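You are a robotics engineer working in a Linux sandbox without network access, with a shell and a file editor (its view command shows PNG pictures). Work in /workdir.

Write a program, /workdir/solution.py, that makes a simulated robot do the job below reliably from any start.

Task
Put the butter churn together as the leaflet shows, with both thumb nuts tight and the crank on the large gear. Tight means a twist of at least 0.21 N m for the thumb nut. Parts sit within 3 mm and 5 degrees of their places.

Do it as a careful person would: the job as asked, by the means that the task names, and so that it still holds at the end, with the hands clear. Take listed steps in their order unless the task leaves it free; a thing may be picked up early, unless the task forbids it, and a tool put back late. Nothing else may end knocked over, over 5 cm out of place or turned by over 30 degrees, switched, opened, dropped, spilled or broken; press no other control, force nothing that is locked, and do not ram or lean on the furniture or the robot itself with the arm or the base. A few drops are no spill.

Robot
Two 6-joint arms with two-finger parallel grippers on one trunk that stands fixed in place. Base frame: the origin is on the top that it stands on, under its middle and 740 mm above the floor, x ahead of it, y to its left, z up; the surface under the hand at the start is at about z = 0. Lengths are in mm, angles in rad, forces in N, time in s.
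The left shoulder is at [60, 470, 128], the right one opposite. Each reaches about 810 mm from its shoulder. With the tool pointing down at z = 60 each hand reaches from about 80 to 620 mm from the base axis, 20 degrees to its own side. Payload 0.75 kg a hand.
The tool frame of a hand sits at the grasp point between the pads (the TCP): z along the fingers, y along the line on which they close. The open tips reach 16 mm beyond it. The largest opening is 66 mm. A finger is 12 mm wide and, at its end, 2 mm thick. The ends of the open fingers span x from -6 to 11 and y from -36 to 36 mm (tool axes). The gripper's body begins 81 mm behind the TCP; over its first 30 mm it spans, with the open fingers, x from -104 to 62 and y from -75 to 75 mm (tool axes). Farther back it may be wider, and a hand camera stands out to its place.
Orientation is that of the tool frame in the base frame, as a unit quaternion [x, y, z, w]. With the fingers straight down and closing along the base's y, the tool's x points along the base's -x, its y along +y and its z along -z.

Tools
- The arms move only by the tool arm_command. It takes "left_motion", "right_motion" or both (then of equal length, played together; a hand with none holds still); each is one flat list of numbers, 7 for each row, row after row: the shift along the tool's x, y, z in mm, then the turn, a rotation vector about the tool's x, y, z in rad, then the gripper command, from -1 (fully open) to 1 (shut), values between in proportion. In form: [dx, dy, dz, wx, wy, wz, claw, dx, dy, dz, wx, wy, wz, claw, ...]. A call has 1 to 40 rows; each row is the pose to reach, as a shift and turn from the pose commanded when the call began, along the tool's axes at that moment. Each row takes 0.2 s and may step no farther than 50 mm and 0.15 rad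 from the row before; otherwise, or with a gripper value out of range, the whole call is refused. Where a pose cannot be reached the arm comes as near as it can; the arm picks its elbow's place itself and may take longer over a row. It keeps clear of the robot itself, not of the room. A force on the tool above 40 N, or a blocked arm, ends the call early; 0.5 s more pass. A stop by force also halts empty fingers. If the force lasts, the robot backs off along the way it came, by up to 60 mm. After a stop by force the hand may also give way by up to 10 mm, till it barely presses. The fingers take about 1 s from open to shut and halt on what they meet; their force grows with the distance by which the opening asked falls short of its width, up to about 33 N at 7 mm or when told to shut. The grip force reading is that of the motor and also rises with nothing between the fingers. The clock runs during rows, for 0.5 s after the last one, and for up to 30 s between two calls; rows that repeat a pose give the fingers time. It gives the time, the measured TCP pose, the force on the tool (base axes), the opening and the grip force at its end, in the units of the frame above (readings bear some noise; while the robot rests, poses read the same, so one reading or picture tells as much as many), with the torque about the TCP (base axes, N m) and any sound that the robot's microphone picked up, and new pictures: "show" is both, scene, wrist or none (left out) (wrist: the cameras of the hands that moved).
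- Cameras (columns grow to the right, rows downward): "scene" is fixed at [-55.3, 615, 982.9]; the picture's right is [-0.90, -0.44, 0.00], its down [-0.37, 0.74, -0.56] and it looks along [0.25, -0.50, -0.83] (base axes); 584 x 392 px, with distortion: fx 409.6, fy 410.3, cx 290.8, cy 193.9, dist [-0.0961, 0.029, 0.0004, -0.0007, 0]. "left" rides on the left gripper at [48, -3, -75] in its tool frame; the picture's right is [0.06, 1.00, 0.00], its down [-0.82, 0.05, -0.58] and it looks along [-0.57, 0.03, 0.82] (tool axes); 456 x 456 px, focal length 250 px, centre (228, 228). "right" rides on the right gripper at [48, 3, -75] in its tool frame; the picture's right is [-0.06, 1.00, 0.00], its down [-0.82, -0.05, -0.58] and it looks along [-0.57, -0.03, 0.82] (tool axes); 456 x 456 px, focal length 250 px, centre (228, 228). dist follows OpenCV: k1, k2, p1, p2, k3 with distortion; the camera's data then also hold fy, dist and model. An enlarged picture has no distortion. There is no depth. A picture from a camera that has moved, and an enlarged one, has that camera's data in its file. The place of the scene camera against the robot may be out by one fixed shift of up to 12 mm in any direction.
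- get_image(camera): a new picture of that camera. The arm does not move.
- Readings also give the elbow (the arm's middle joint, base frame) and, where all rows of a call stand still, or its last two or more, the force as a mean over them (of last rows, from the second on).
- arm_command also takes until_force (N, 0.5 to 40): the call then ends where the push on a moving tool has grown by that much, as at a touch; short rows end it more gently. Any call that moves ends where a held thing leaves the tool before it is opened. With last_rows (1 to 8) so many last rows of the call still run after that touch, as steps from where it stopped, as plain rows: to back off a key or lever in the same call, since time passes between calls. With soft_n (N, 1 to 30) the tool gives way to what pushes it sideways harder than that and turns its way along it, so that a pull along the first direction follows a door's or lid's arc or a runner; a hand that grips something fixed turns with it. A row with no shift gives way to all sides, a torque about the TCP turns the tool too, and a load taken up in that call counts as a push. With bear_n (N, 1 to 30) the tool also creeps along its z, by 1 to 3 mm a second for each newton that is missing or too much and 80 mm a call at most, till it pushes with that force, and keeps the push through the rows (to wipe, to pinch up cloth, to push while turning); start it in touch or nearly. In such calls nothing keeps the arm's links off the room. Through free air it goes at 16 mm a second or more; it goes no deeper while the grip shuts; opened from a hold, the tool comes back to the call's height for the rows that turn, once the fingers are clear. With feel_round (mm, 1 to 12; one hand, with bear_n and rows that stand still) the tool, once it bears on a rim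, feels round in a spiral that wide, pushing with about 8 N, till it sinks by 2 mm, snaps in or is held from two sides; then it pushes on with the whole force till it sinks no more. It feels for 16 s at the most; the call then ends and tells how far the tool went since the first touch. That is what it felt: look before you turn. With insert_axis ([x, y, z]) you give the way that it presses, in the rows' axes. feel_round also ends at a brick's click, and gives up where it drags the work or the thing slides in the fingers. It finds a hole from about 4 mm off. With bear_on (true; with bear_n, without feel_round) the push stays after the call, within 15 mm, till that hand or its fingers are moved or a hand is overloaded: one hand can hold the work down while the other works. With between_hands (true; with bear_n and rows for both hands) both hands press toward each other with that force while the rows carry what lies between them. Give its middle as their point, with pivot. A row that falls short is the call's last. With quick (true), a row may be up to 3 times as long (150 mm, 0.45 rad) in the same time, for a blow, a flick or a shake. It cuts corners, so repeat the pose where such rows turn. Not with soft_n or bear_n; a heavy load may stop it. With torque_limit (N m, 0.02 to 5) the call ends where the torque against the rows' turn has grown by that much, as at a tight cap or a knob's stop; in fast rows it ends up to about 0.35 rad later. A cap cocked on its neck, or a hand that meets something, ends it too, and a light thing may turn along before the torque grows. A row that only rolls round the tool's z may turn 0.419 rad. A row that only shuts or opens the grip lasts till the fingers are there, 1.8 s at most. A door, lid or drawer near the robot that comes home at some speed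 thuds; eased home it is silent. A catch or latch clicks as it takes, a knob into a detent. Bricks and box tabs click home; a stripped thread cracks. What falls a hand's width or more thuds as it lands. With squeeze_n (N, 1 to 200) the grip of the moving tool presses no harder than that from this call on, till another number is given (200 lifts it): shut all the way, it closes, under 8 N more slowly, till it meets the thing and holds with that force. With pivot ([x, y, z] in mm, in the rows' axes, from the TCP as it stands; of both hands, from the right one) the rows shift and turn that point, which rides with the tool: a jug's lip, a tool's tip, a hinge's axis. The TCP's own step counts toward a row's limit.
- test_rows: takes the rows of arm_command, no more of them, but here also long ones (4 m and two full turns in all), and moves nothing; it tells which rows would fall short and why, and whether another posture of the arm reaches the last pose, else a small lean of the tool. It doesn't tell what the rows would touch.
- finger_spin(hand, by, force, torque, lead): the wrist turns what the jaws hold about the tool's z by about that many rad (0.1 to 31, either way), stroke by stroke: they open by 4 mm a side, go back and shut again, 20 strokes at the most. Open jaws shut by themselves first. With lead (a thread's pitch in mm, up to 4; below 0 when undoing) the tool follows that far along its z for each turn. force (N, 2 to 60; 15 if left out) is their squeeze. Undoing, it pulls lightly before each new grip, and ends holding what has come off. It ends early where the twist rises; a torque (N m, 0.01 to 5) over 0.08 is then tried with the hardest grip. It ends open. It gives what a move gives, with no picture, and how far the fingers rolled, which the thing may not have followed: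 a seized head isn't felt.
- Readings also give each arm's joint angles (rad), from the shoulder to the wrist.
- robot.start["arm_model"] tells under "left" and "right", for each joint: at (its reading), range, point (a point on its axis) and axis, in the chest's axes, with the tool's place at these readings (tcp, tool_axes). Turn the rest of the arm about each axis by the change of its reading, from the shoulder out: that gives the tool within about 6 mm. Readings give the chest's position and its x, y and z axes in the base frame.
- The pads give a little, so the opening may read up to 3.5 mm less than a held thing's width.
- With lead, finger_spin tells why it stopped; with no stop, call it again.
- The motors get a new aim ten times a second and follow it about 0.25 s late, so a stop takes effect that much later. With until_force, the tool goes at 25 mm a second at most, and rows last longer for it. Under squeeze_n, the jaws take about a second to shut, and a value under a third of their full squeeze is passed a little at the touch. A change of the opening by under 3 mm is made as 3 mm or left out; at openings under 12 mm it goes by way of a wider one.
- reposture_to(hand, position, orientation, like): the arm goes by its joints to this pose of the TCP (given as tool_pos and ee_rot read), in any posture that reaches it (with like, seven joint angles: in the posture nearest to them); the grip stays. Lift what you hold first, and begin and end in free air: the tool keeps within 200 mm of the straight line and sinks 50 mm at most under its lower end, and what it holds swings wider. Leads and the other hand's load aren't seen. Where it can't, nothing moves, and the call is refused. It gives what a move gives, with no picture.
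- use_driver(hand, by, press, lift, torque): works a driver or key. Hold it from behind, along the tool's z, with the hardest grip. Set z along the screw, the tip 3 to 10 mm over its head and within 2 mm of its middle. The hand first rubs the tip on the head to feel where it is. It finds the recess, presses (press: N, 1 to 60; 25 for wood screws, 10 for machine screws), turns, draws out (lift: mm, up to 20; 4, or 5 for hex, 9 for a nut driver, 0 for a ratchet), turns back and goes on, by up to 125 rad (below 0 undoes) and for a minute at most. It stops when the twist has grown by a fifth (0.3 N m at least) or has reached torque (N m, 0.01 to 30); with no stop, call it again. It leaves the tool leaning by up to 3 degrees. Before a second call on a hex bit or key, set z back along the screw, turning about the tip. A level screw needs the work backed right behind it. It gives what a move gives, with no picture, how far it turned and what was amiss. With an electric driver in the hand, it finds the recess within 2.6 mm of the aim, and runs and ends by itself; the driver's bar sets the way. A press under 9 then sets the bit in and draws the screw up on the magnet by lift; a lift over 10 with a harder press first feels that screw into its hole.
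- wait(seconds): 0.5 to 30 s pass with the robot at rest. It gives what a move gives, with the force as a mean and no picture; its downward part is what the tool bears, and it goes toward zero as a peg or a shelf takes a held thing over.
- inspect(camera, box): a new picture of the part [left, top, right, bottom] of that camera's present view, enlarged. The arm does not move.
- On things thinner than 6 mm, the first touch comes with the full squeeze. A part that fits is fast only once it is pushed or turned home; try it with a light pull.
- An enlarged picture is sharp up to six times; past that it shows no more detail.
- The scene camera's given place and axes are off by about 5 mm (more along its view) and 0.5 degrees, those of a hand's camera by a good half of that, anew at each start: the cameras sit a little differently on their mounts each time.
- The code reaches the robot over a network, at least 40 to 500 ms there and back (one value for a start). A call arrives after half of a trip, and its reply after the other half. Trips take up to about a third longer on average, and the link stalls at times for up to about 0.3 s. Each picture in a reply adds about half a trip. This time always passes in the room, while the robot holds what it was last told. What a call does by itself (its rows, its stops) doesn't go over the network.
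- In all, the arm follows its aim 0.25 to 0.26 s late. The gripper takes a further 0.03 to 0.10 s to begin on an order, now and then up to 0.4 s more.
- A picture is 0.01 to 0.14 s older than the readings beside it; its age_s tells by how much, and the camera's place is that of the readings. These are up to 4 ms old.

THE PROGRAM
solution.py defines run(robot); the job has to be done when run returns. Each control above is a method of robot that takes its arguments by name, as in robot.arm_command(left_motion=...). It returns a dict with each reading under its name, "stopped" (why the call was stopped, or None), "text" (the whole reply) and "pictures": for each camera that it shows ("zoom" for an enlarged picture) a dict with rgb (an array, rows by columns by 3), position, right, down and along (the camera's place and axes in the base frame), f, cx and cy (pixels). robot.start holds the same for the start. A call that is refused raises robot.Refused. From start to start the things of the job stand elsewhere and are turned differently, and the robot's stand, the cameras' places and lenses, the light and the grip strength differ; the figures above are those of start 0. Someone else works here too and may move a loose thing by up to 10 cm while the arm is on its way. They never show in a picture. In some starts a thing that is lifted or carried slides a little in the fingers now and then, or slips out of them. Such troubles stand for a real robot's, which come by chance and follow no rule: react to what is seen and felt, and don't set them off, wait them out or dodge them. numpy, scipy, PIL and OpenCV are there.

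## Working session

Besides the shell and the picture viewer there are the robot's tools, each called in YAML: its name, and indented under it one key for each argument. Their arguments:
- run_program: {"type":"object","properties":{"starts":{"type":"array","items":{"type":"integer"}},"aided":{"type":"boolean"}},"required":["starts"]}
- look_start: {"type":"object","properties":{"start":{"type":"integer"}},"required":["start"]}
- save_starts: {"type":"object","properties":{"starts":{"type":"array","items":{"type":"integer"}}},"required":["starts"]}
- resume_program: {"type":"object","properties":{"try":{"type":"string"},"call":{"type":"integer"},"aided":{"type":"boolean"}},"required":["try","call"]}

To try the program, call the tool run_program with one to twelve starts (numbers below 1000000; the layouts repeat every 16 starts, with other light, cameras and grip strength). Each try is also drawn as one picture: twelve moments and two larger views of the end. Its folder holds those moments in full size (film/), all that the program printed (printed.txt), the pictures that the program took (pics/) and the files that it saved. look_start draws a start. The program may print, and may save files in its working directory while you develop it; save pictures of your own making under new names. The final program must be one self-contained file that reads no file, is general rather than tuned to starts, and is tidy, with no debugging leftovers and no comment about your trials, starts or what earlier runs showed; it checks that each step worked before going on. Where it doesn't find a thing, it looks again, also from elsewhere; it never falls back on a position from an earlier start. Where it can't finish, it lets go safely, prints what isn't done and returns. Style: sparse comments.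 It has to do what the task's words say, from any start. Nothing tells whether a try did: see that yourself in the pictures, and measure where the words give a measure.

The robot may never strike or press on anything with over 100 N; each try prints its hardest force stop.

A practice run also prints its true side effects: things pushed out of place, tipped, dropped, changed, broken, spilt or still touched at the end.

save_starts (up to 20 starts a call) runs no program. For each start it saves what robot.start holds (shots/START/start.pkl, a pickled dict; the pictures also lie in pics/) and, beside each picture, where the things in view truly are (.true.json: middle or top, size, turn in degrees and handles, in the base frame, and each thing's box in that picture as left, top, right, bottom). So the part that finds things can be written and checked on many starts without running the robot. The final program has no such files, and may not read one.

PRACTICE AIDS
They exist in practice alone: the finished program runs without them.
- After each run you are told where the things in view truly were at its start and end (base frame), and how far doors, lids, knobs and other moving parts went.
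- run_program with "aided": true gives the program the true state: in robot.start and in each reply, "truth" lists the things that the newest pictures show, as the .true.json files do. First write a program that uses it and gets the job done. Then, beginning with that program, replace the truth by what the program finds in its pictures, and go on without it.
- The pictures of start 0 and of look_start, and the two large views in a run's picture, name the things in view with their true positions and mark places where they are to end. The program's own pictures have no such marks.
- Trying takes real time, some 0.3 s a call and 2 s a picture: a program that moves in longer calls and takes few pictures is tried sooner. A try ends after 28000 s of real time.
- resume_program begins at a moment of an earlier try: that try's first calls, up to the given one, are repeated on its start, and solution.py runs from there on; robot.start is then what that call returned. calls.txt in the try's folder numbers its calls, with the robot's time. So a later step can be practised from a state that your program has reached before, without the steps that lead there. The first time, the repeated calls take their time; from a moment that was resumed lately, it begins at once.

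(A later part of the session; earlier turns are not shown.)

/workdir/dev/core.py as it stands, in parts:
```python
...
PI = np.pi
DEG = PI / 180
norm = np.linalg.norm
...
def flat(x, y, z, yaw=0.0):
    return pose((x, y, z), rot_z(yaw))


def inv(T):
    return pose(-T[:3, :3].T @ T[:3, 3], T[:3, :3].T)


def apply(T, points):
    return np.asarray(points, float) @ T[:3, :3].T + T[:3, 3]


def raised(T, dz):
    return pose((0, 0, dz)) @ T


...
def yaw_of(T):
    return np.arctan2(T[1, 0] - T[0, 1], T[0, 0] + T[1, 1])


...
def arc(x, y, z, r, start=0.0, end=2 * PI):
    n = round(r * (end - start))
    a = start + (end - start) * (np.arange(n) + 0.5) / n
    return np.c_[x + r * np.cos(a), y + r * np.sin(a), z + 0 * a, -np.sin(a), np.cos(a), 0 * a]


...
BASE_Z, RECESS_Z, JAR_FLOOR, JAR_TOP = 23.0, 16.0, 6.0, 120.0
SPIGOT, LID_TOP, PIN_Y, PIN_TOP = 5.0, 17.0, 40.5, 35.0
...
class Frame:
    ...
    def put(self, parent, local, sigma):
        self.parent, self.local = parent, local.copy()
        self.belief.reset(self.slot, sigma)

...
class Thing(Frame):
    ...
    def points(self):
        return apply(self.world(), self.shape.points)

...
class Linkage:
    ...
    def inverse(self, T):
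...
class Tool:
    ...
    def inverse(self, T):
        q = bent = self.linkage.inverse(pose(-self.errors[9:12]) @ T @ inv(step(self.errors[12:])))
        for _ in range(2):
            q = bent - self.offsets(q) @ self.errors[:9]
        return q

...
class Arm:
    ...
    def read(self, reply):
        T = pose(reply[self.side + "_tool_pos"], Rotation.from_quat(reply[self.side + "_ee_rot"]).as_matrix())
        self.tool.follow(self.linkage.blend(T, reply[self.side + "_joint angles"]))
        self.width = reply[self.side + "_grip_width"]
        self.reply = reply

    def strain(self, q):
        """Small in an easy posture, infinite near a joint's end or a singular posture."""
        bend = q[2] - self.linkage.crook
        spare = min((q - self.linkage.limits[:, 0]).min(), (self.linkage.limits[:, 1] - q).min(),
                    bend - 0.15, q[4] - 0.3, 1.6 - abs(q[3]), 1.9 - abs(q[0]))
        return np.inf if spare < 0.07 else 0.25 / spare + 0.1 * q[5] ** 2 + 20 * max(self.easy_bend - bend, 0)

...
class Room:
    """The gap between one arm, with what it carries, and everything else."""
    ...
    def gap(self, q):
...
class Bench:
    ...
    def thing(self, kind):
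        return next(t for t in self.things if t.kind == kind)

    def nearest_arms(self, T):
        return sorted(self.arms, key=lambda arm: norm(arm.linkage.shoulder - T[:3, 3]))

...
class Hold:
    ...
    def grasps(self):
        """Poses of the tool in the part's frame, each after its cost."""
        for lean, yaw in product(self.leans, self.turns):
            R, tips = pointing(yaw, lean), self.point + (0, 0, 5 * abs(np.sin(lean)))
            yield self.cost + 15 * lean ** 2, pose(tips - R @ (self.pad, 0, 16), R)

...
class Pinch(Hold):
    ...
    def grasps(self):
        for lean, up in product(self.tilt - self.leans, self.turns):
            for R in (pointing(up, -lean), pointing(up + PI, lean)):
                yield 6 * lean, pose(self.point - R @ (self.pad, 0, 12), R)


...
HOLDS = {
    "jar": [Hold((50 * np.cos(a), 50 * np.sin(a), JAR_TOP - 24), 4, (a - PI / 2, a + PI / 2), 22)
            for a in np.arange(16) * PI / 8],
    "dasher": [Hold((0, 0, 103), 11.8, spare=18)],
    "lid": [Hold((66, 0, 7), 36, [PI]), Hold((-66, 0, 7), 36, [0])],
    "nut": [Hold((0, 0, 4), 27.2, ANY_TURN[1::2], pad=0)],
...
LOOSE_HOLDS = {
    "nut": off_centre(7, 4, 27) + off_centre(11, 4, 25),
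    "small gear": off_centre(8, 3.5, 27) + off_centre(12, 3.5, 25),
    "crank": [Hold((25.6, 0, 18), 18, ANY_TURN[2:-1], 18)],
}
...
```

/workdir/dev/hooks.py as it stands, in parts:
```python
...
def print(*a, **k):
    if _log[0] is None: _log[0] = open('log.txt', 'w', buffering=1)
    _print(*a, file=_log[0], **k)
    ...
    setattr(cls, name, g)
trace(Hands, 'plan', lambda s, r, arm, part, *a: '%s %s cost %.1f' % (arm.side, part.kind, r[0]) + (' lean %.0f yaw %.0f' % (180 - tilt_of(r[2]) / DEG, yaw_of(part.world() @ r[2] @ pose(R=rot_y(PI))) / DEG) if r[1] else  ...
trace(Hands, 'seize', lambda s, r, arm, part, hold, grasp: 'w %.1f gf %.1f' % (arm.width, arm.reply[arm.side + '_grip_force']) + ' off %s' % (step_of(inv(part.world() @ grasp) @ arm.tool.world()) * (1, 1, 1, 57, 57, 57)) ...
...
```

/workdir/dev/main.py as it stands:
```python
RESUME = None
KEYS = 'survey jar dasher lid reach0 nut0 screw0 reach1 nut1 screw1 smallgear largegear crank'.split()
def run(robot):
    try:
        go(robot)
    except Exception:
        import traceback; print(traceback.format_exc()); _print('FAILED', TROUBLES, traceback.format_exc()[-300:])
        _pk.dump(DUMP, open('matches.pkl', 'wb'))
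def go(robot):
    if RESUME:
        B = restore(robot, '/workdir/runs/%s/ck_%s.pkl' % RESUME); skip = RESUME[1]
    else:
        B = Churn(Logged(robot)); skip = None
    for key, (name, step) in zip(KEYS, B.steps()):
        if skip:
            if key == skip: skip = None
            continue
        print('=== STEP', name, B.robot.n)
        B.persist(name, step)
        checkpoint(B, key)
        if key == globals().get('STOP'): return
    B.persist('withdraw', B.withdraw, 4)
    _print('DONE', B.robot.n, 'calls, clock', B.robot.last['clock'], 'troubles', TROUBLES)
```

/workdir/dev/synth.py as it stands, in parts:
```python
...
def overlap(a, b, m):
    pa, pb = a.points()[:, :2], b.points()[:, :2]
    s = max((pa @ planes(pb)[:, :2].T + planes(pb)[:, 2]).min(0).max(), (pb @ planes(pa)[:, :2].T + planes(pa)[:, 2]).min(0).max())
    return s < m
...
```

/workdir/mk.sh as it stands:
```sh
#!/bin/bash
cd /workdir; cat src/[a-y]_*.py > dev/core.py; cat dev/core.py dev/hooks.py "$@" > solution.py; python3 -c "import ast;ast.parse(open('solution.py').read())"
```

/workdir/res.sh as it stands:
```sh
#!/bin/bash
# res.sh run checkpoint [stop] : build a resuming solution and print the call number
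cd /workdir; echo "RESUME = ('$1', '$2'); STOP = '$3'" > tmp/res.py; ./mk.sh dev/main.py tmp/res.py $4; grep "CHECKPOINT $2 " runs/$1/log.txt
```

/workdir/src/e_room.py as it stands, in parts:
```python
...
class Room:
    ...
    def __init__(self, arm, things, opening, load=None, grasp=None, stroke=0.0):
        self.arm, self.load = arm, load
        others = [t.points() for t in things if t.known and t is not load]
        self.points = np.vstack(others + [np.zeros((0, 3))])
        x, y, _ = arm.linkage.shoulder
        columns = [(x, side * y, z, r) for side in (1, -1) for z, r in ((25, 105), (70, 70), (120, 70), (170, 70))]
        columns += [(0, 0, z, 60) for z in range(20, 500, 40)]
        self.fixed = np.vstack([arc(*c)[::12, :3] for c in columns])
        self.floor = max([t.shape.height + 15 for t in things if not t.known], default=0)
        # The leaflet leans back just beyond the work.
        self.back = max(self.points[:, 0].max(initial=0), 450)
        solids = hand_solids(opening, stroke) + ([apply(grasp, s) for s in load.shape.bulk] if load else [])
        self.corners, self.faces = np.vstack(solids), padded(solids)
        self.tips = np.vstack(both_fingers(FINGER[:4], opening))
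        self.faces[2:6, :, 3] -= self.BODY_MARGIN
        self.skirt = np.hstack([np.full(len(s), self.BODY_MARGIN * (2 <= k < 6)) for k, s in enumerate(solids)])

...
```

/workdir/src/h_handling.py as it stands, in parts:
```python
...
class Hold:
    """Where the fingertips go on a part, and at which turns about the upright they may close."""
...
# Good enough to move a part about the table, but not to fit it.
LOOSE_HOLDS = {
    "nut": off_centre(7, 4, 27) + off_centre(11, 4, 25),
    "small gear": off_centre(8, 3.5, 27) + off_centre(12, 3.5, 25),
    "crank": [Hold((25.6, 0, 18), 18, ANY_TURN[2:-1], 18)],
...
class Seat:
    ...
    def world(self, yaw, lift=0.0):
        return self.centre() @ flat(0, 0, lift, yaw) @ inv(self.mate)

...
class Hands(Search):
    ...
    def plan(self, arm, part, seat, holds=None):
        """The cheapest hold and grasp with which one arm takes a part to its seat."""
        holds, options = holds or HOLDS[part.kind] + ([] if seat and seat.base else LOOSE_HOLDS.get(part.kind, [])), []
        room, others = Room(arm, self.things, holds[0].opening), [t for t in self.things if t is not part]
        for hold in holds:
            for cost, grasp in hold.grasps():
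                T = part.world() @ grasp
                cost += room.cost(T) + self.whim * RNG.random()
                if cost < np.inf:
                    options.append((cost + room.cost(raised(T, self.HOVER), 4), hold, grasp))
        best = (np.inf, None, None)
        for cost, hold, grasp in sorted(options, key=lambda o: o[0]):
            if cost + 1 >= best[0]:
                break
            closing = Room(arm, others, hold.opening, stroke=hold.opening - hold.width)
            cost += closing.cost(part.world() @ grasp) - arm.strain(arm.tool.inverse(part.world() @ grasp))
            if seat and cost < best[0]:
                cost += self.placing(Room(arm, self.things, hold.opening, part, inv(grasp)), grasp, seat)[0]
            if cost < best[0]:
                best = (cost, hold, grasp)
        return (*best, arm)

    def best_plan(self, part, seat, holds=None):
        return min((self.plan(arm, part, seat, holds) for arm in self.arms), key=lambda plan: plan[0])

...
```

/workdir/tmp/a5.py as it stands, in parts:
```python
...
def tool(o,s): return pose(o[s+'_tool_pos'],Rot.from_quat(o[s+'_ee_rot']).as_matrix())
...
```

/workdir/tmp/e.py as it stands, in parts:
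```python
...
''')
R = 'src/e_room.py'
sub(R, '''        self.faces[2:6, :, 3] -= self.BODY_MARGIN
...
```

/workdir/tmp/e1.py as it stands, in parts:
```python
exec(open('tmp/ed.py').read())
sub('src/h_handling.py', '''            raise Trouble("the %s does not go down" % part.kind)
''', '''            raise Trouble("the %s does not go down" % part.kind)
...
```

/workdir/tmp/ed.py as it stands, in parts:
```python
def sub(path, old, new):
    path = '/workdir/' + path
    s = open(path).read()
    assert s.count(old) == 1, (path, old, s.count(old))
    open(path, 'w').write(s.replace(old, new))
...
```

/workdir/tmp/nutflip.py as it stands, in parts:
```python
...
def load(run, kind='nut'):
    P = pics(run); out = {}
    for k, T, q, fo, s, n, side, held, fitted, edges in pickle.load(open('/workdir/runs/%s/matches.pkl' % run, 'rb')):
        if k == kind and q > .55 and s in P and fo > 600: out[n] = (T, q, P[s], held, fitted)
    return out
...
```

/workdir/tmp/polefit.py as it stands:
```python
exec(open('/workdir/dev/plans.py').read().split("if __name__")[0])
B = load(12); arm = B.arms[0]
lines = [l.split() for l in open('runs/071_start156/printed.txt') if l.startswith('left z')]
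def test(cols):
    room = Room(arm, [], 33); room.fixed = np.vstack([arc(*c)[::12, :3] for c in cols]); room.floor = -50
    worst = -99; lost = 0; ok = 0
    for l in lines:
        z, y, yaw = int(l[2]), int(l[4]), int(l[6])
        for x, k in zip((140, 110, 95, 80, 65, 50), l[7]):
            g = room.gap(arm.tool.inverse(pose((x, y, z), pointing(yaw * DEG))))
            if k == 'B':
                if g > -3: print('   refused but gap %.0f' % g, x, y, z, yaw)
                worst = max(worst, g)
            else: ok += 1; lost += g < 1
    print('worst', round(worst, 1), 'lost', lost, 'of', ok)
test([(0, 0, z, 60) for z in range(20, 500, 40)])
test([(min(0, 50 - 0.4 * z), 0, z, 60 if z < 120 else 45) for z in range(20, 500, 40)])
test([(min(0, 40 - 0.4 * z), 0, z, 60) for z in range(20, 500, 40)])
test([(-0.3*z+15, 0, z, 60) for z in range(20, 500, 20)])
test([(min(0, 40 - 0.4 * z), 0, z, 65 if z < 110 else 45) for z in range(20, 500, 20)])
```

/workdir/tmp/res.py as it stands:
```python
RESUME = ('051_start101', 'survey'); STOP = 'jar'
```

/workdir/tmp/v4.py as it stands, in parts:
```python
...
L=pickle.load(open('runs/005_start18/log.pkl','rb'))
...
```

```bash
cd /workdir && cat tmp/dropmap.py tmp/ed.py; nproc; cat src/f_bench.py; cat src/g_search.py
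```

```text
exec(open("/workdir/dev/synth.py").read().rsplit("if __name__", 1)[0])
def built(n):
    B = load(n)
    for t in B.things:
        if not t.known: t.put(None, flat(330, 480, 4) if t.kind == 'nut' else flat(100, 900, 0), np.zeros(6)); t.known = True
    for t, z in ((B.jar, RECESS_Z), (B.dasher, 22), (B.lid, B.LID_Z)): t.put(B.stand, flat(0, 0, z), np.zeros(6)); t.fitted = True
    return B
rng = np.random.default_rng(int(sys.argv[1])); res = {}
t0 = time.time()
while time.time() - t0 < 400:
    B = built(rng.integers(16)); part = [B.nuts[0], B.small, B.large, B.crank][rng.integers(4)]
    home = part.world()[:2, 3].copy(); c = B.stand.world()[:2, 3]
    k = rng.integers(len(part.shape.lies)) if rng.random() < .5 else 0
    p = home + rng.uniform(0.1, 1) * (c - home) + rng.normal(0, 45, 2)
    part.put(None, flat(*p, 1.5, rng.uniform(-PI, PI)) @ part.shape.lies[k], np.zeros(6))
    if any(overlap(part, o, 1) for o in B.things if o is not part and o.kind != 'tray' and not o.fitted): continue
    for o in B.things[9:]:
        if abs(apply(inv(o.world()), (*p, 0))[:2]).max() < 122: part.local = raised(part.local, 3.5)
    if k:
        holds = [Pinch(part.kind, part.world())] + ([FacePinch(part.kind, part.world())] if tilt_of(part.world()) < 150 * DEG else [])
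        cost = min(B.best_plan(part, None, [h])[0] for h in holds)
    else: cost = B.best_plan(part, None)[0]
    r = res.setdefault((part.kind, int(k)), [0, 0]); r[0] += 1
    if cost == np.inf:
        r[1] += 1; L = inv(B.stand.world()) @ part.world()
        near = min(((norm(o.world()[:2, 3] - p), o.kind) for o in B.things[4:9] if o is not part))
        rim = min(abs(abs(apply(inv(o.world()), (*p, 0))[:2]).max() - 122) for o in B.things[9:])
        print(part.kind, k, 'at', p.round(), 'in stand', L[:2, 3].round(), 'near %.0f %s' % near, 'rim %.0f' % rim, end=' ')
        t1 = time.time(); options = [(*push, arm) for arm in B.arms for push in B.pushes(arm, part) if push[0] < np.inf]
        if options:
            c, s, e, arm = min(options, key=lambda o: o[0]); w = (e - s)[:3, 3]
            part.local = pose(w * 40 / 51) @ part.local
            if k:
                holds = [Pinch(part.kind, part.world())] + ([FacePinch(part.kind, part.world())] if tilt_of(part.world()) < 150 * DEG else [])
                cost = min(B.best_plan(part, None, [h])[0] for h in holds)
            else: cost = B.best_plan(part, None)[0]
            print('PUSH %d %s c%.0f lean %.0f way %s then %.0f t%.0f' % (len(options), arm.side, c, 180 - tilt_of(s) / DEG, w[:2].round(), cost, time.time() - t1), flush=True)
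        else: print('NOPUSH', flush=True)
print(sorted(res.items()))
def sub(path, old, new):
    path = '/workdir/' + path
    s = open(path).read()
    assert s.count(old) == 1, (path, old, s.count(old))
    open(path, 'w').write(s.replace(old, new))
def between(path, a, b, new):
    path = '/workdir/' + path
    s = open(path).read()
    i = s.index(a); j = s.index(b, i) if b else len(s)
    open(path, 'w').write(s[:i] + new + s[j:])
2


# ---------------------------------------------------------------- looking

class Bench:
    """The robot, the things on the table and what the hand cameras tell of them."""

    KINDS = ["stand", "lid", "dasher", "jar", "nut", "nut", "small gear", "large gear", "crank", "tray", "tray"]

    def __init__(self, robot):
        self.robot, self.belief = robot, Belief()
        self.arms = [Arm(robot, self.belief, side) for side in ("left", "right")]
        self.things = [Thing(self.belief, kind) for kind in self.KINDS]
        for arm in self.arms:
            self.sight_fingers(arm, View(robot.start["pictures"][arm.side]))

    def thing(self, kind):
        return next(t for t in self.things if t.kind == kind)

    def nearest_arms(self, T):
        return sorted(self.arms, key=lambda arm: norm(arm.linkage.shoulder - T[:3, 3]))

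    def room(self, arm):
        return Room(arm, self.things, arm.width, arm.held, arm.held and arm.held.local)

    def park(self, arm):
        x, y, _ = arm.linkage.shoulder
        rest = arm.tool.inverse(pose((x + 200, y, 330), pointing(0)))
        if abs(rest - arm.tool.q).max() > 0.1:
            arm.travel(self.room(arm).route(rest), 28)
        if arm.adrift:
            arm.zero()

    def travel(self, arm, T):
        for other in self.arms:
            if other is not arm:
                self.park(other)
        arm.travel(self.room(arm).route(arm.tool.inverse(T)), 18 if arm.held else 28)

    def picture(self, arm):
        return View(self.robot.get_image(camera=arm.side)["pictures"][arm.side])

    def close_up(self, arm, points):
        """An enlarged picture round some points of the base frame, or None if they are out of view."""
        seen = apply(inv(arm.camera.world()), points)
        uv = 228 + 250 * seen[:, :2] / seen[:, 2:].clip(1)
        uv = uv[(abs(uv - 228) < 228).all(1)]
        if not len(uv):
            return None
        half = np.clip(np.ptp(uv, axis=0).max() * 0.6 + 8, 38, 227)
        middle = np.clip((uv.min(0) + uv.max(0)) / 2, half, 456 - half)
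        box = [int(v) for v in (*(middle - half), *(middle + half))]
        return View(self.robot.inspect(camera=arm.side, box=box)["pictures"]["zoom"])

    def screens(self, arm, thing, T):
        """What may hide a thing that stands at T in the camera's frame."""
        eye = inv(arm.camera.world())
        screens = [(inv(arm.camera.local), [planes(s) for s in hand_solids(arm.width)[:4]], 1.0)]
        for other in self.things:
            if other.known and other is not thing and other.shape.solids:
                place = T @ other.local if other.parent is thing else eye @ other.world()
                screens.append((place, other.shape.solids, 0.2 if other.fitted and thing.fitted else 1.0))
        return screens

    def match(self, arm, view, thing, tries):
        T, J = self.belief.relative(arm.camera, thing)
        return Match(view, thing.shape, T, J @ self.belief.cov @ J.T, self.screens(arm, thing, T)).run(tries)

    def observe(self, arm, view, thing, tries=1200):
        """Refine a thing's pose. True if it is seen, False if it is missed, None if it is not in view."""
        if view is None:
            return None
        match = self.match(arm, view, thing, tries)
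        if len(match.edges) < 30:
            return None
        if match.quality < thing.shape.par:
            return False
        self.belief.update(arm.camera, thing, match.seen, match.information)
        return True

    def look(self, arm):
        view = self.picture(arm)
        return {t: self.observe(arm, view, t) for t in self.things if t.known and t.kind != "tray"}

    def study(self, arm, thing, points=None):
        return self.observe(arm, self.close_up(arm, thing.points() if points is None else points), thing)

    def sight_fingers(self, arm, view):
        T, J = self.belief.relative(arm.camera, arm.tool)
        match = Match(view, finger_shape(arm.width), T, J @ self.belief.cov @ J.T, []).run()
        if match.quality > 0.75:
            self.belief.update(arm.camera, arm.tool, match.seen, match.information)

    def vantage(self, arm, point, distance, slant=None, bearing=None):
        """A tool pose that shows point in the clear upper part of the picture, or None."""
        ray = apply(arm.camera.local, np.array([0, -0.4, 0.92]) * distance)
        room, options = self.room(arm), []
        for lean in np.arange(-30, 51, 10) * DEG:
            for yaw in np.arange(24) * PI / 12:
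                R = pointing(yaw, lean)
                T = pose(point - R @ ray, R)
                q = arm.tool.inverse(T)
                cost = arm.strain(q) + 0.3 * norm(q - arm.tool.q) + 4 * (lean - (slant or 0)) ** 2
                options.append((cost + (0 if bearing is None else 2 * wrap(yaw - bearing) ** 2), T))
        for cost, T in sorted(options, key=lambda o: o[0]):
            if cost < np.inf and room.cost(T, 15) < np.inf:
                return T
        return None


# ---------------------------------------------------------------- finding things

class Sweep:
    """Guesses (x, y, yaw) at where a picture shows a shape that rests on the table in one of its lies."""

    def __init__(self, view, eye, shape, lie, masks, clear):
        self.view, self.eye, self.shape, self.lie, self.masks, self.clear = view, eye, shape, lie, masks, clear
        above, tipped = apply(inv(lie), (0, 0, 1e4)), tilt_of(lie) > 0
        edges = shape.contours(above)
        level = abs(edges[:, 3:] @ lie[2, :3]) < 0.5 + 0.3 * tipped
        edges = edges[level & ~blocked(edges[:, :3], above, shape.solids, -0.15)]
        edges = edges[np.linspace(0, len(edges) - 1, 70).astype(int)]
        self.edges = np.c_[apply(lie, edges[:, :3]), edges[:, 3:] @ lie[:3, :3].T]
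        self.spots = {colour: apply(lie, spots * (1, 1, 1 - 0.35 * tipped)) for colour, spots in shape.spots.items()}
        self.period = 2 * PI if tipped else shape.period

    def seeds(self, count):
        """Guesses that put a spot of the shape on a pixel of its colour; small patches get their share."""
        colour, spots = next(iter(self.spots.items()))
        mask = cv2.morphologyEx(np.uint8(self.masks[colour] & self.clear), cv2.MORPH_OPEN, np.ones((2, 2)))
        _, labels, stats, _ = cv2.connectedComponentsWithStats(mask)
        pixels, area = np.argwhere(mask)[:, ::-1], stats[labels[mask > 0], cv2.CC_STAT_AREA]
        if not len(pixels):
            return np.zeros((0, 3))
        weight = 1 / area.clip((self.shape.girth * self.view.f / self.eye[2, 3]) ** 2)
        count = min(count, 60 * len(pixels))
        rays = self.view.rays(RNG.choice(pixels, count, p=weight / weight.sum())) @ self.eye[:3, :3].T
        x, y, z = RNG.choice(spots, count).T
        points = self.eye[:2, 3] + rays[:, :2] * ((z + 2 - self.eye[2, 3]) / rays[:, 2].clip(None, -0.01))[:, None]
        yaw = RNG.uniform(0, self.period, count)
        return np.c_[points - np.c_[x * np.cos(yaw) - y * np.sin(yaw), x * np.sin(yaw) + y * np.cos(yaw)], yaw]

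    def scores(self, guesses, blur):
        view, back = self.view, inv(self.eye)
        R = back[:3, :3] @ Rotation.from_rotvec(guesses * (0, 0, 1)).as_matrix()
        p = apply(back, guesses * (1, 1, 0) + (0, 0, 2))
        uv, normals = view.project_all(R, p, self.edges)
        score = (view.support(uv, normals, blur, self.shape.contrast) * view.at(self.clear, uv)).mean(1)
        for colour, spots in self.spots.items():
            uv = view.pixels(spots @ R.transpose(0, 2, 1) + p[:, None])
            shown = view.inside(uv) & view.at(self.clear, uv)
            score *= 0.1 + ((view.at(self.masks[colour], uv) & shown).sum(1) / (shown.sum(1) + 1)) ** 1.5
        return score

    def distinct(self, guesses, blur, count):
        scores, kept = self.scores(guesses, blur), []
        guesses = guesses[np.argsort(-scores)[:(scores > 0.06).sum()]]
        while len(guesses) and len(kept) < count:
            kept.append(guesses[0])
            apart = norm(guesses[:, :2] - guesses[0, :2], axis=1) / self.shape.radius
            if self.shape.radius > 35 and self.period or self.period > PI:
                apart += abs(wrap(guesses[:, 2] - guesses[0, 2], self.period))
            guesses = guesses[apart > (0.5 if self.shape.radius > 35 else 1.2)]
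        return np.reshape(kept, (-1, 3))

    def run(self, allowed):
        """The likeliest poses in the camera's frame."""
        guesses = self.seeds(40000 if "any" in self.shape.spots else 12000)
        guesses = guesses[allowed(guesses[:, :2])]
        grain = self.eye[2, 3] / self.view.f
        coarse, fine = (1.1 * 2 ** round(np.log2(max(max(self.shape.radius, 25) / grain / k, 1))) for k in (22, 44))
        for blur, count in ((coarse, 10), (fine, 6)):
            if len(guesses):
                scale = blur * grain * np.array([1, 1, 1.5 / self.shape.radius])
                guesses = self.distinct(guesses, blur, count)[:, None] + scale * RNG.standard_normal((200, 3))
                guesses = guesses.reshape(-1, 3)
        guesses = self.distinct(guesses, fine, 3) if len(guesses) else []
        return [inv(self.eye) @ flat(x, y, 2, yaw) @ self.lie for x, y, yaw in guesses]


class Search(Bench):
    REGION = np.array([(0, -620), (560, 780)])
    STATIONS = [(330, 170), (330, 470), (170, 330), (450, 330), (330, -130), (330, -370), (170, -260), (450, -260),
                (200, 30), (450, 30), (200, 600), (420, 620), (200, -480), (420, -500)]

    def unscreened(self, arm, view, thing, bearer):
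        """A mask of the pixels that show neither the fingers nor a known thing other than these two."""
        mask = np.ones(view.rgb.shape[:2], np.uint8)
        solids = [apply(inv(arm.camera.local), s) for s in hand_solids(arm.width)[:4]]
        for other in self.things:
            if other.known and other is not bearer and thing not in (other, other.parent) and other.shape.solids:
                solids += [apply(inv(arm.camera.world()) @ other.world(), s) for s in other.shape.bulk]
        for solid in solids:
            if solid[:, 2].max() > 20:
                cv2.fillConvexPoly(mask, cv2.convexHull(view.pixels(solid).clip(-9999, 9999).astype(np.int32)), 0)
        return cv2.erode(mask, np.ones((3, 3), np.uint8)) > 0

    def vacant(self, thing, bearer, places):
        """At which places a thing could rest on its bearer, or else on the table among the things that are known."""
        if bearer:
            return norm(places - bearer.world()[:2, 3], axis=1) < bearer.shape.radius
        free = ((places > self.REGION[0]) & (places < self.REGION[1])).all(1)
        for other in self.things:
            kinds = {other.kind, thing.kind}
            if other.known and other is not thing and ("tray" not in kinds or kinds <= {"tray", "stand"}):
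                if other.world()[2, 3] < 12:
                    gap = (0.4 if thing.strayed else 0.8) * (other.shape.girth + thing.shape.girth)
                    free &= norm(places - other.world()[:2, 3], axis=1) > gap
        return free

    def sweep(self, arm, view, white, thing, count=3):
        """Likely poses of a thing; one that has strayed may have tipped over, and may lie on the stand or the lid."""
        eye, masks, levels, found = arm.camera.world(), view.colours(white), [(None, 0)], []
        if thing.strayed:
            tops = {self.thing("stand"): BASE_Z, self.thing("lid"): LID_TOP}
            levels += [(other, other.world()[2, 3] + top - 2) for other, top in tops.items() if other.known]
        for bearer, level in levels:
            def allowed(places):
                return self.vacant(thing, bearer, places) & (norm(places - eye[:2, 3], axis=1) < 120 + eye[2, 3])
            clear = self.unscreened(arm, view, thing, bearer)
            for lie in thing.shape.lies[:None if thing.strayed else 1]:
                poses = Sweep(view, eye, thing.shape, raised(lie, level), masks, clear).run(allowed)
                found += poses[:1 if bearer else count]
        return found

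    def trial(self, arm, view, thing, T, slack, tries=500, askew=False):
        """A match that starts from pose T in the camera's frame, pinned to its line of sight."""
        world = arm.camera.world() @ T
        level = pose(thing.shape.edges[:, :3].mean(0), world[:3, :3].T)
        J = adjoint(inv(world @ level)) @ arm.camera.jacobian()
        cov = J @ self.belief.cov @ J.T + np.diag((spread(40, 8, 6, 30) if askew else spread(40, 2.5, 0.5, 30)) ** 2)
        sight = inv(T @ level)[:3, 3]
        pinned = np.diag(np.r_[np.zeros(5), (thing.shape.radius / slack / 1.5) ** 2])
        pinned[:3, :3] = (np.eye(3) - np.outer(sight, sight) / (sight @ sight)) / slack ** 2
        cov = adjoint(level) @ np.linalg.inv(np.linalg.inv(cov) + pinned) @ adjoint(level).T
        return Match(view, thing.shape, T, cov, self.screens(arm, thing, T)).run(tries)

    def best_twin(self, arm, view, thing, T):
        """The best match among the turns at which a thing looks much the same."""
        trials = [self.trial(arm, view, thing, T @ twin, 0.6, 200) for twin in thing.twins()]
        return max(trials, key=lambda match: match.quality + match.crown)

    def examine(self, arm, zoom, thing, guesses):
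        """The best match in an enlarged picture; a thing that has strayed may lie askew."""
        matches = sorted((self.trial(arm, zoom, thing, T, 1.5, 1500) for T in guesses), key=lambda m: -m.quality)
        found = []
        for match in matches[:4 if thing.strayed else 1]:
            for _ in range(2 if thing.strayed and match.quality > 0.3 else 0):
                twin = self.best_twin(arm, zoom, thing, match.T)
                askew = self.trial(arm, zoom, thing, twin.T, 1.5, 4000, True)
                match = askew if twin.quality < min(askew.quality - 0.03, 0.85) else twin
            found.append(self.best_twin(arm, zoom, thing, match.T) if match.quality > 0.5 else match)
        for match in found:
            T = arm.camera.world() @ match.T
            match.quality -= 0.03 * (tilt_of(T) > 1) + 0.02 * max(-5 - apply(T, thing.shape.points)[:, 2].min(), 0)
        return max(found, key=lambda m: m.quality)

    def spot(self, arm, view, thing):
        """Look for a thing anywhere in a picture, and make sure of it in an enlarged one."""
        shape, white, tried = thing.shape, view.white(), []
        small, roughs = shape.radius < 40, []
        least = 0.3 if thing is self.thing("lid").parent else 0.62
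        for T in self.sweep(arm, view, white, thing):
            turned = 0 if thing.strayed else yaw_of(thing.local) - yaw_of(arm.camera.world() @ T)
            as_before = T @ flat(0, 0, 0, turned - wrap(turned, shape.period or 1))
            roughs.append(self.trial(arm, view, thing, as_before, 2.5))
        for rough in sorted(roughs, key=lambda m: -m.quality):
            points = apply(arm.camera.world() @ rough.T, shape.points)
            middle = points.mean(0)
            likely = rough.shown() >= least and rough.quality >= (0.3 if small else 0.65)
            if not likely or any(norm(middle - p) < 20 for p in tried):
                continue
            tried.append(middle)
            zoom = self.close_up(arm, middle + (points - middle) * (1.3 if thing.strayed else 1))
            guesses = [rough.T] + (self.sweep(arm, zoom, white, thing, 2) if small else [])
            match = self.examine(arm, zoom, thing, guesses)
            if match.quality > {"tray": 0.8, "large gear": 0.6}.get(thing.kind, 0.7) and match.shown() > least:
                self.put_on_table(thing, arm.camera.world() @ match.T)
                self.belief.update(arm.camera, thing, match.seen, match.information)
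                return True
        return False

    def put_on_table(self, thing, T):
        if thing.strayed:
            lowest = apply(T, thing.shape.points)[:, 2].min()
            thing.put(None, raised(T, max(1.5 - lowest, 0)), np.zeros(6))
            thing.loosen(spread(100, 2 if lowest < 1.5 else 8, 10, 20), pose(R=T[:3, :3].T))
        elif thing.kind in ("stand", "tray"):
            thing.put(None, flat(*T[:2, 3], 0, yaw_of(T)), spread(100, 0.1, 0.03, 20))
        else:
            thing.put(None, flat(*T[:2, 3], 2.5, yaw_of(T)), spread(100, 2, 0.8, 20))
        thing.known = True

    def scan(self, arm):
        """Refine what is known and look for the rest."""
        view, missed = self.picture(arm), set()
        for thing in self.things:
            if thing.known and thing.kind != "tray" and (not thing.fitted or thing.parent.known):
                self.observe(arm, view, thing)
        for thing in self.things:
            if not thing.known and thing.kind not in missed and not self.spot(arm, view, thing):
                missed.add(thing.kind)

    def visit(self, place, distance, bearing=None):
        """Scan a place on the table with the nearer arm."""
        arm = self.arms[int(place[1] < 20)]
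        T = self.vantage(arm, np.array([*place, 0.0]), distance, -15 * DEG, bearing)
        if T is not None:
            self.travel(arm, T)
            if arm.opening < Arm.WIDEST and not arm.held:
                arm.grip(Arm.WIDEST)
            self.scan(arm)

    def survey(self, wanted):
        for bearing in (None, PI / 2, -PI / 2):
            for place in self.STATIONS:
                if all(thing.known for thing in wanted):
                    return
                self.visit(place, 450, bearing)

    def locate(self, thing):
        """Find a thing that has moved: near where it was, then anywhere."""
        for distance, bearing in ((330, None), (330, PI / 2), (330, -PI / 2), (450, PI)):
            if not thing.known:
                self.visit(thing.local[:2, 3], distance, bearing)
        self.survey([thing])
        if not thing.known:
            raise Halt("the %s is not to be seen" % thing.kind)

    def find_missing(self):
        for thing in self.things:
            if not thing.known:
                self.locate(thing)

    def lose(self, thing, why):
        thing.forget()
        raise Trouble("the %s %s" % (thing.kind, why))

    def orient(self, arm, view, thing):
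        """Settle which way round a thing lies, of the turns at which it looks much the same; gives the change."""
        if len(thing.twins()) == 1:
            return np.eye(4)
        T = self.belief.relative(arm.camera, thing)[0]
        change = inv(T) @ self.best_twin(arm, view, thing, T).T
        if tilt_of(change) > PI / 2:
            return thing.spin(thing.shape.flips[0])
        return thing.spin(flat(0, 0, 0, yaw_of(change) - wrap(yaw_of(change), thing.shape.pitch)))

    def confirm(self, arm, thing):
        view = self.close_up(arm, thing.points())
        if not self.observe(arm, view, thing):
            self.lose(thing, "is not where it was")
        return self.orient(arm, view, thing)
```

```bash
cd /workdir && python3 - <<'EOF'
exec(open('tmp/ed.py').read())
sub('src/e_room.py', '''        columns += [(0, 0, z, 60) for z in range(20, 500, 40)]
        self.fixed = np.vstack([arc(*c)[::12, :3] for c in columns])
''', '''        trunk = [(min(50 - 0.4 * z, 0), 0, z, max(60 - 0.18 * z, 36)) for z in range(20, 500, 30)]
        self.fixed = np.vstack([arc(*c)[::12, :3] for c in columns + trunk])
''')
sub('src/h_handling.py', '''LOOSE_HOLDS = {
''', '''LOOSE_HOLDS = {
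    "lid": [Hold((x, 0, 7), 36, (0, PI), cost=6) for x in (-76, 76)] + [Hold((0, PIN_Y, 20), 8, (0, PI), 18, cost=12)],
''')
EOF
./mk.sh dev/main.py
cat >> tmp/polefit.py <<'EOF'
test([(min(50 - 0.4 * z, 0), 0, z, max(60 - 0.18 * z, 36)) for z in range(20, 500, 30)])
EOF
python3 tmp/polefit.py | tail -4
cat > tmp/lidmap.py <<'EOF'
exec(open("/workdir/dev/synth.py").read().rsplit("if __name__", 1)[0])
rng = np.random.default_rng(int(sys.argv[1])); kind = sys.argv[2]; t0 = time.time(); n = bad = 0; used = {}
while time.time() - t0 < float(sys.argv[3]):
    B = load(rng.integers(16))
    for t in B.things:
        if not t.known: t.put(None, flat(330, 480, 4) if t.kind == 'nut' else flat(100, 900, 0), np.zeros(6)); t.known = True
    part = B.thing(kind)
    for t, z in ((B.jar, RECESS_Z), (B.dasher, 22), (B.lid, B.LID_Z)):
        if t is part: break
        t.put(B.stand, flat(0, 0, z), np.zeros(6)); t.fitted = True
    if sys.argv[4] == 'relay': p = np.array([rng.uniform(140, 230), rng.uniform(-60, 120)])
    else: p = part.world()[:2, 3].copy()
    a = rng.uniform(-PI, PI); p += rng.uniform(30, 100) * np.array([np.cos(a), np.sin(a)])
    part.put(None, flat(*p, 0, rng.uniform(-PI, PI) if sys.argv[4] == 'relay' else yaw_of(part.world()) + rng.normal(0, .3)), np.zeros(6))
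    if norm(part.points()[:, :2], axis=1).min() < 58 or part.points()[:, 0].max() > 530: continue
    if any(overlap(part, o, 5) for o in B.things if o is not part and (o.kind != 'tray' or sys.argv[4] == 'relay') and not o.fitted): continue
    for o in B.things[9:]:
        if abs(apply(inv(o.world()), (*p, 0))[:2]).max() < 122: part.local = raised(part.local, 4)
    n += 1
    cost, hold, grasp, arm = B.best_plan(part, None)
    if cost == np.inf:
        bad += 1; L = inv(B.stand.world()) @ part.world()
        print(kind, 'at', p.round(), 'yaw %.0f' % (yaw_of(part.world()) / DEG), 'in stand', L[:2, 3].round(), flush=True)
    else: used[hold.cost] = used.get(hold.cost, 0) + 1
print(kind, sys.argv[4], bad, 'of', n, used)
EOF
(python3 tmp/lidmap.py 0 lid 100 relay > tmp/o1 & python3 tmp/lidmap.py 1 lid 100 home > tmp/o2; wait; tail -20 tmp/o1 tmp/o2 2>/dev/null || cat tmp/o1 tmp/o2)
```

```text
worst -26.0 lost 119 of 177
worst -26.0 lost 116 of 177
worst -22.3 lost 104 of 177
worst -16.0 lost 92 of 177
lid relay 0 of 69 {0.0: 67, 12: 2}
lid at [ 432. -243.] yaw -91 in stand [-301.   98.]
lid at [ 470. -371.] yaw -84 in stand [-166.  300.]
lid at [ 467. -121.] yaw -98 in stand [-409. -109.]
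lid at [ 416. -246.] yaw -88 in stand [-313.  -90.]
lid at [ 454. -111.] yaw -95 in stand [-396.  -99.]
lid at [ 469. -277.] yaw -80 in stand [-352.   96.]
lid at [ 443. -226.] yaw -97 in stand [-168.  346.]
lid at [ 423. -279.] yaw -99 in stand [-346.  -95.]
lid at [ 435. -278.] yaw -100 in stand [-327.  120.]
lid at [ 472. -340.] yaw -87 in stand [-324.  -74.]
lid at [ 435. -286.] yaw -99 in stand [-333.  126.]
lid at [ 442. -280.] yaw -79 in stand [-170.  400.]
lid at [ 468. -244.] yaw -91 in stand [   8. -286.]
lid home 13 of 114 {6: 5, 0.0: 96}
```

```bash
cd /workdir && python3 - <<'EOF'
s=open('tmp/lidmap.py').read()
s=s.replace("""L[:2, 3].round(), flush=True)
""","""L[:2, 3].round(), 'z', part.world()[2, 3], flush=True)
        arm = B.nearest_arms(part.world())[0]
        for hold in HOLDS[kind] + LOOSE_HOLDS.get(kind, []):
            room = Room(arm, B.things, hold.opening); out = []
            for c, g in hold.grasps():
                T = part.world() @ g; q = arm.tool.inverse(T); q2 = arm.tool.inverse(raised(T, 50))
                out.append('%s/%s' % tuple('-' if arm.strain(k) == np.inf else '%.0f' % room.gap(k) for k in (q, q2)))
            print('    ', hold.point, ' '.join(out))
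""")
open('tmp/lidmap2.py','w').write(s)
EOF
python3 tmp/lidmap2.py 1 lid 45 home | head -50
```

```text
lid at [ 432. -243.] yaw -91 in stand [-301.   98.] z 4.0
     [66.  0.  7.] 6/40 7/40 4/40 7/40 2/29 7/32
     [-66.   0.   7.] 6/40 7/40 4/40 6/29 2/31 1/4
     [-76.   0.   7.] 7/40 7/22 7/40 7/40 7/40 1/5 4/19 7/39 7/31 1/1 1/3 3/30
     [76.  0.  7.] 7/40 7/40 7/40 7/40 7/40 7/40 6/38 7/40 7/33 6/29 3/29 6/32
     [ 0.  40.5 20. ] -6/17 -7/16 -12/10 -10/12 -14/9 -17/5 -20/2 -17/5 -25/-3 -29/-7 -29/-7 -26/-4
lid at [ 470. -371.] yaw -84 in stand [-166.  300.] z 4.0
     [66.  0.  7.] 6/37 6/31 4/40 -1/22 2/38 -11/12
     [-66.   0.   7.] 0/40 0/40 1/36 0/40 0/23 0/40
     [-76.   0.   7.] 0/40 -0/40 0/40 0/40 0/37 0/40 1/40 0/37 0/24 1/40 1/40 0/27
     [76.  0.  7.] 0/33 0/36 1/40 0/30 -2/21 1/40 3/37 -2/21 -15/8 3/37 3/33 -12/11
     [ 0.  40.5 20. ] -16/7 -11/12 -4/19 -19/4 -28/-6 -3/19 -8/14 -28/-6 -41/-19 -12/10 -16/6 -38/-16
lid at [ 467. -121.] yaw -98 in stand [-409. -109.] z 0.0
     [66.  0.  7.] 6/40 6/40 4/32 6/40 -4/19 5/40
     [-66.   0.   7.] 2/- -/- 2/36 -/- 1/37 -/-
     [-76.   0.   7.] 3/- -/- -/- 3/35 3/35 -/- -/- 2/35 2/35 -/- -/- 2/31
     [76.  0.  7.] 7/40 7/40 7/40 7/40 7/40 7/34 6/35 7/40 7/40 -2/20 2/24 6/40
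     [ 0.  40.5 20. ] -14/8 -21/2 -/- -8/14 -6/16 -/- -/- -6/17 -8/14 -/- -/- -13/9
lid at [ 416. -246.] yaw -88 in stand [-313.  -90.] z 4.0
     [66.  0.  7.] 1/40 1/40 1/40 1/33 1/32 1/24
     [-66.   0.   7.] 0/40 0/40 0/40 1/32 0/27 1/14
     [-76.   0.   7.] -0/40 -0/26 0/40 0/40 0/40 0/13 0/23 0/38 0/28 0/13 1/13 0/28
     [76.  0.  7.] 1/40 1/40 1/40 1/39 1/35 1/40 1/38 1/33 0/23 1/32 1/30 1/23
     [ 0.  40.5 20. ] -8/14 -7/16 -8/14 -14/9 -20/3 -11/11 -16/7 -22/1 -32/-9 -23/-0 -24/-2 -31/-9
lid at [ 454. -111.] yaw -95 in stand [-396.  -99.] z 0.0
     [66.  0.  7.] 6/40 7/40 4/35 7/40 -1/22 7/40
     [-66.   0.   7.] 6/36 -/- 4/40 -/- 2/35 -/-
     [-76.   0.   7.] 7/- 6/- -/- 6/39 6/39 -/- -/- 6/36 6/34 -/- -/- 3/30
     [76.  0.  7.] 7/40 7/40 7/40 7/40 7/40 7/36 6/35 7/40 7/40 0/23 3/25 6/40
     [ 0.  40.5 20. ] -12/11 -16/7 -19/- -5/17 -6/17 -/- -/- -12/11 -17/6 -/- -/- -20/3
lid at [ 469. -277.] yaw -80 in stand [-352.   96.] z 0.0
     [66.  0.  7.] 6/29 -1/21 4/35 -12/11 2/37 -23/-0
     [-66.   0.   7.] 3/40 3/40 3/31 3/40 -5/17 3/35
     [-76.   0.   7.] 4/40 4/40 4/40 4/40 4/33 4/40 4/40 4/35 -4/19 2/19 4/27 1/24
     [76.  0.  7.] -2/21 5/28 6/33 -3/19 -15/7 6/33 5/35 -13/9 -29/-7 5/35 3/31 -24/-2
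     [ 0.  40.5 20. ] -23/-1 -15/7 -10/13 -24/-2 -37/-14 -7/16 -3/19 -35/-12 -50/-28 -5/18 -10/12 -46/-23
lid at [ 443. -226.] yaw -97 in stand [-168.  346.] z 4.0
     [66.  0.  7.] 6/40 7/40 4/35 7/40 -1/21 7/40
     [-66.   0.   7.] 6/35 6/28 4/39 -4/19 2/39 -14/-
     [-76.   0.   7.] 7/33 7/29 4/27 7/38 7/38 -6/17 -5/17 7/37 7/37 -19/3 -/- 3/33
     [76.  0.  7.] 7/40 7/40 7/40 7/40 7/40 7/36 6/37 7/40 7/40 0/23 3/26 6/40
     [ 0.  40.5 20. ] -12/11 -18/5 -20/2 -5/17 -4/19 -30/-8 -30/-7 -6/17 -9/13 -44/-21 -40/-18 -13/9
lid at [ 423. -279.] yaw -99 in stand [-346.  -95.] z 4.0
     [66.  0.  7.] -0/40 0/40 0/34 1/40 -2/20 1/40
     [-66.   0.   7.] 6/33 3/25 4/38 -7/15 2/39 -18/5
     [-76.   0.   7.] 7/31 3/26 2/24 7/37 7/36 -10/13 -8/14 7/37 7/37 -23/-1 -19/3 3/33
     [76.  0.  7.] 0/40 0/40 0/40 1/40 1/40 0/35 0/37 1/40 1/40 -1/22 0/26 1/40
     [ 0.  40.5 20. ] -13/10 -20/3 -21/1 -7/16 -4/18 -33/-10 -31/-9 -4/19 -6/17 -46/-24 -42/-20 -11/12
lid at [ 435. -278.] yaw -100 in stand [-327.  120.] z 4.0
     [66.  0.  7.] 1/40 1/40 2/32 1/40 -4/18 2/40Traceback (most recent call last):
  File "/workdir/tmp/lidmap2.py", line 23, in <module>
    print(kind, 'at', p.round(), 'yaw %.0f' % (yaw_of(part.world()) / DEG), 'in stand', L[:2, 3].round(), 'z', part.world()[2, 3], flush=True)
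    ~~~~~^^^^^^^^^^^^^^^^^^^^^^^^^^^^^^^^^^^^^^^^^^^^^^^^^^^^^^^^^^^^^^^^^^^^^^^^^^^^^^^^^^^^^^^^^^^^^^^^^^^^^^^^^^^^^^^^^^^^^^^^^^^^^^^^^^^^^
BrokenPipeError: [Errno 32] Broken pipe
Exception ignored on flushing sys.stdout:
BrokenPipeError: [Errno 32] Broken pipe
```

```bash
cd /workdir && python3 - <<'EOF'
exec(open('tmp/ed.py').read())
sub('src/h_handling.py', '''stroke=hold.opening - hold.width)
''', '''stroke=hold.opening - hold.width)
            closing.back = room.back
''')
EOF
./mk.sh dev/main.py
(python3 tmp/lidmap.py 1 lid 60 home > tmp/o1; python3 tmp/lidmap.py 1 jar 60 home > tmp/o3;  python3 tmp/lidmap.py 1 dasher 60 home > tmp/o5; python3 tmp/lidmap.py 1 crank 50 home > tmp/o7) & (python3 tmp/lidmap.py 2 lid 60 relay > tmp/o2; python3 tmp/lidmap.py 2 jar 60 relay > tmp/o4; python3 tmp/lidmap.py 2 dasher 60 relay > tmp/o6;  python3 tmp/lidmap.py 2 crank 50 relay > tmp/o8); wait; cat tmp/o[1-8]
```

```text
lid at [ 416. -246.] yaw -88 in stand [-313.  -90.]
lid at [ 442. -280.] yaw -79 in stand [-170.  400.]
lid home 2 of 73 {6: 2, 0.0: 69}
lid relay 0 of 49 {0.0: 45, 12: 3, 6: 1}
jar home 0 of 71 {0.0: 71}
jar relay 0 of 49 {0.0: 49}
dasher at [177. 475.] yaw -107 in stand [426.  85.]
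dasher at [149. 445.] yaw 3 in stand [ 381. -201.]
dasher at [185. 475.] yaw -6 in stand [ 376. -247.]
dasher home 3 of 90 {0.0: 87}
dasher relay 0 of 61 {0.0: 61}
crank at [ 148. -408.] yaw -99 in stand [341. 240.]
crank at [ 151. -405.] yaw -93 in stand [ -28. -319.]
crank at [ 106. -364.] yaw -81 in stand [-210. -333.]
crank home 3 of 71 {0.0: 68}
crank at [162. -13.] yaw 72 in stand [-145.  -25.]
crank relay 1 of 56 {0.0: 55}
```

```bash
cd /workdir && ./res.sh 070_start156 dasher lid
```

```text
== CHECKPOINT dasher call 133
```

resume_program:
  try: "070_start156"
  call: 133

```text
start 156: the program ran to its end; ended at 459 s after 140 calls; force stops 0; side effects: none; picture: runs/072_start156/film.png
truly, at the start (base frame, mm): churn stand middle [344.0, 41.0, 82.0], turned -53.0 degrees; churn jar middle [426.0, 279.0, 64.0], turned -86.0 degrees; churn dasher middle [295.0, 329.0, 77.0], turned -30.0 degrees; churn lid middle [427.0, -305.0, 22.0], turned -94.0 degrees; small gear middle [337.0, -313.0, 14.0], turned -92.0 degrees; large gear middle [303.0, -239.0, 22.0], turned -124.0 degrees; churn crank middle [195.0, -327.0, 22.0], turned -25.0 degrees; thumb nut middle [336.0, -363.0, 12.0], turned 86.0 degrees; grey prep tray middle [366.0, -300.0, 6.0], turned -94.0 degrees; churn leaflet middle [613.0, 30.0, 133.0], turned -90.0 degrees; teal prep tray middle [367.0, 329.0, 6.0], turned -86.0 degrees; napkin middle [326.0, -584.0, 18.0], its own corners [[304.0, -585.0, 1.0], [258.0, -657.0, 1.0], [353.0, -586.0, 1.0], [361.0, -460.0, 3.0]], 23% lying open
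truly, at the end (base frame, mm): churn stand middle [344.0, 41.0, 82.0], turned -53.0 degrees; churn jar middle [345.0, 41.0, 76.0], turned -133.0 degrees; churn dasher middle [344.0, 41.0, 95.0], turned -53.0 degrees; churn lid middle [344.0, 41.0, 148.0], turned -53.0 degrees; small gear middle [337.0, -313.0, 14.0], turned -92.0 degrees; large gear middle [303.0, -239.0, 22.0], turned -124.0 degrees; churn crank middle [195.0, -327.0, 22.0], turned -25.0 degrees; thumb nut middle [336.0, -363.0, 12.0], turned 86.0 degrees; teal prep tray middle [367.0, 329.0, 6.0], turned -86.0 degrees; churn leaflet middle [613.0, 30.0, 133.0], turned -90.0 degrees; napkin middle [326.0, -584.0, 18.0], its own corners [[304.0, -585.0, 1.0], [258.0, -657.0, 1.0], [353.0, -586.0, 1.0], [361.0, -460.0, 3.0]], 23% lying open; grey prep tray middle [366.0, -300.0, 6.0], turned -94.0 degrees
```

```bash
cd /workdir && grep -v " see " runs/072_start156/log.txt | cut -c1-150 | uniq | head -70
```

```text
=== STEP put the lid on 133
  [plan] 139 left lid cost inf
  [plan] 139 right lid cost 10.1 lean 36 yaw 85
  [plan] 139 left lid cost inf
  [plan] 139 right lid cost 1.8 lean 0 yaw 85
  [plan] 139 right lid cost 2.8 lean 0 yaw 85
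  [plan] 139 left lid cost 3.0 lean 0 yaw -75
  [plan] 139 right lid cost 3.0 lean 0 yaw 85
  [plan] 139 left lid cost 3.2 lean 0 yaw -90
  [plan] 139 right lid cost 2.8 lean 0 yaw 85
  [plan] 139 left lid cost 3.1 lean 0 yaw -75
  [plan] 139 right lid cost 2.8 lean 0 yaw 85
  [plan] 139 left lid cost 3.1 lean 0 yaw -75
  ## TROUBLE the nut is not where it was
Could not yet put the lid on: the nut is not where it was
    151 examine nut f1499 n138 q1.00 (336.1 -368.7 6.4 | 0.0 -0.1 yaw 25.7)
  151 FOUND nut (336.0 -368.6 6.4 | 0.1 -0.5 yaw 25.7)
  [plan] 155 left lid cost inf
  [plan] 155 right lid cost 11.0 lean 36 yaw 86
  [plan] 155 left lid cost inf
  [plan] 155 right lid cost 1.8 lean 0 yaw 86
  [plan] 155 right lid cost 3.6 lean 0 yaw -94
  [plan] 155 left lid cost 3.6 lean 0 yaw -75
  [plan] 155 right lid cost 3.1 lean 0 yaw 86
  [plan] 155 left lid cost 3.8 lean 12 yaw -90
  [plan] 155 right lid cost 3.2 lean 0 yaw 86
  [plan] 155 left lid cost 3.1 lean 0 yaw -75
  [plan] 155 right lid cost 3.7 lean 12 yaw 86
  [plan] 155 left lid cost 3.1 lean 0 yaw -90
  [seize] 168 w 35.4 gf 33.2 off [ 0.25 -0.47 -0.05  0.19 -0.05 -0.32]
  [gauge] 170 True w 35.4 in hand (63.7 -0.0 22.8 | -0.0 -0.1 yaw 179.9)
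  [gauge] 175 True w 35.4 in hand (63.8 0.0 22.8 | 0.1 0.0 yaw 179.9)
  [approach] 180 (-0.9 0.0 15.5 | -0.0 0.3 yaw -74.9) want yaw 285
  [lower] 186 (0.2 0.5 0.7 | 0.1 -0.5 yaw -74.8)
  [plan] 190 left lid cost 3.5 lean 0 yaw -75
  [plan] 190 right lid cost 11.8 lean 36 yaw 105
  ## TROUBLE the small gear is not where it was
Could not yet put the lid on: the small gear is not where it was
    208 examine small gear f1499 n285 q0.91 (338.1 -318.7 2.4 | -0.8 0.1 yaw 88.4)
  208 FOUND small gear (338.1 -318.7 2.4 | -0.8 0.1 yaw 88.4)
  [plan] 212 left lid cost 3.1 lean 0 yaw -75
  [plan] 212 right lid cost 11.0 lean 36 yaw 105
  ## TROUBLE the lid is not where it was
Could not yet put the lid on: the lid is not where it was
    228 examine lid f463 n467 q0.98 (147.2 -49.9 -1.5 | -0.3 -0.4 yaw -74.5)
  228 FOUND lid (147.2 -50.0 -0.7 | -0.4 -0.3 yaw -74.5)
  [plan] 232 left lid cost 3.7 lean 0 yaw -74
  [plan] 232 right lid cost 11.8 lean 36 yaw 106
  [seize] 247 w 35.4 gf 33.5 off [ 0.72 -0.    0.2  -0.06  0.09  0.36]
  [gauge] 249 True w 35.4 in hand (-64.0 -0.1 23.0 | 0.2 -0.1 yaw -0.5)
  [gauge] 253 True w 35.4 in hand (-63.9 -0.1 22.5 | 0.0 -0.2 yaw -0.5)
  [approach] 259 (1.0 -0.2 40.5 | -0.3 0.0 yaw -0.1) want yaw 0
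    262 dip to 30.3 from [-0.68  0.38 42.51 -0.09] got [ 0.16 -0.04 29.49  0.1 ]
    263 dip to 22.3 from [ 0.16 -0.04 29.49  0.1 ] got [-0.54  0.03 21.25  0.13]
  [lower] 269 (0.4 -0.3 0.0 | -0.2 -0.1 yaw -0.0)
  [sits] 273 lid True (0.4 -0.4 0.1 | 0.1 -0.1 yaw -0.1)
== CHECKPOINT lid call 273
```

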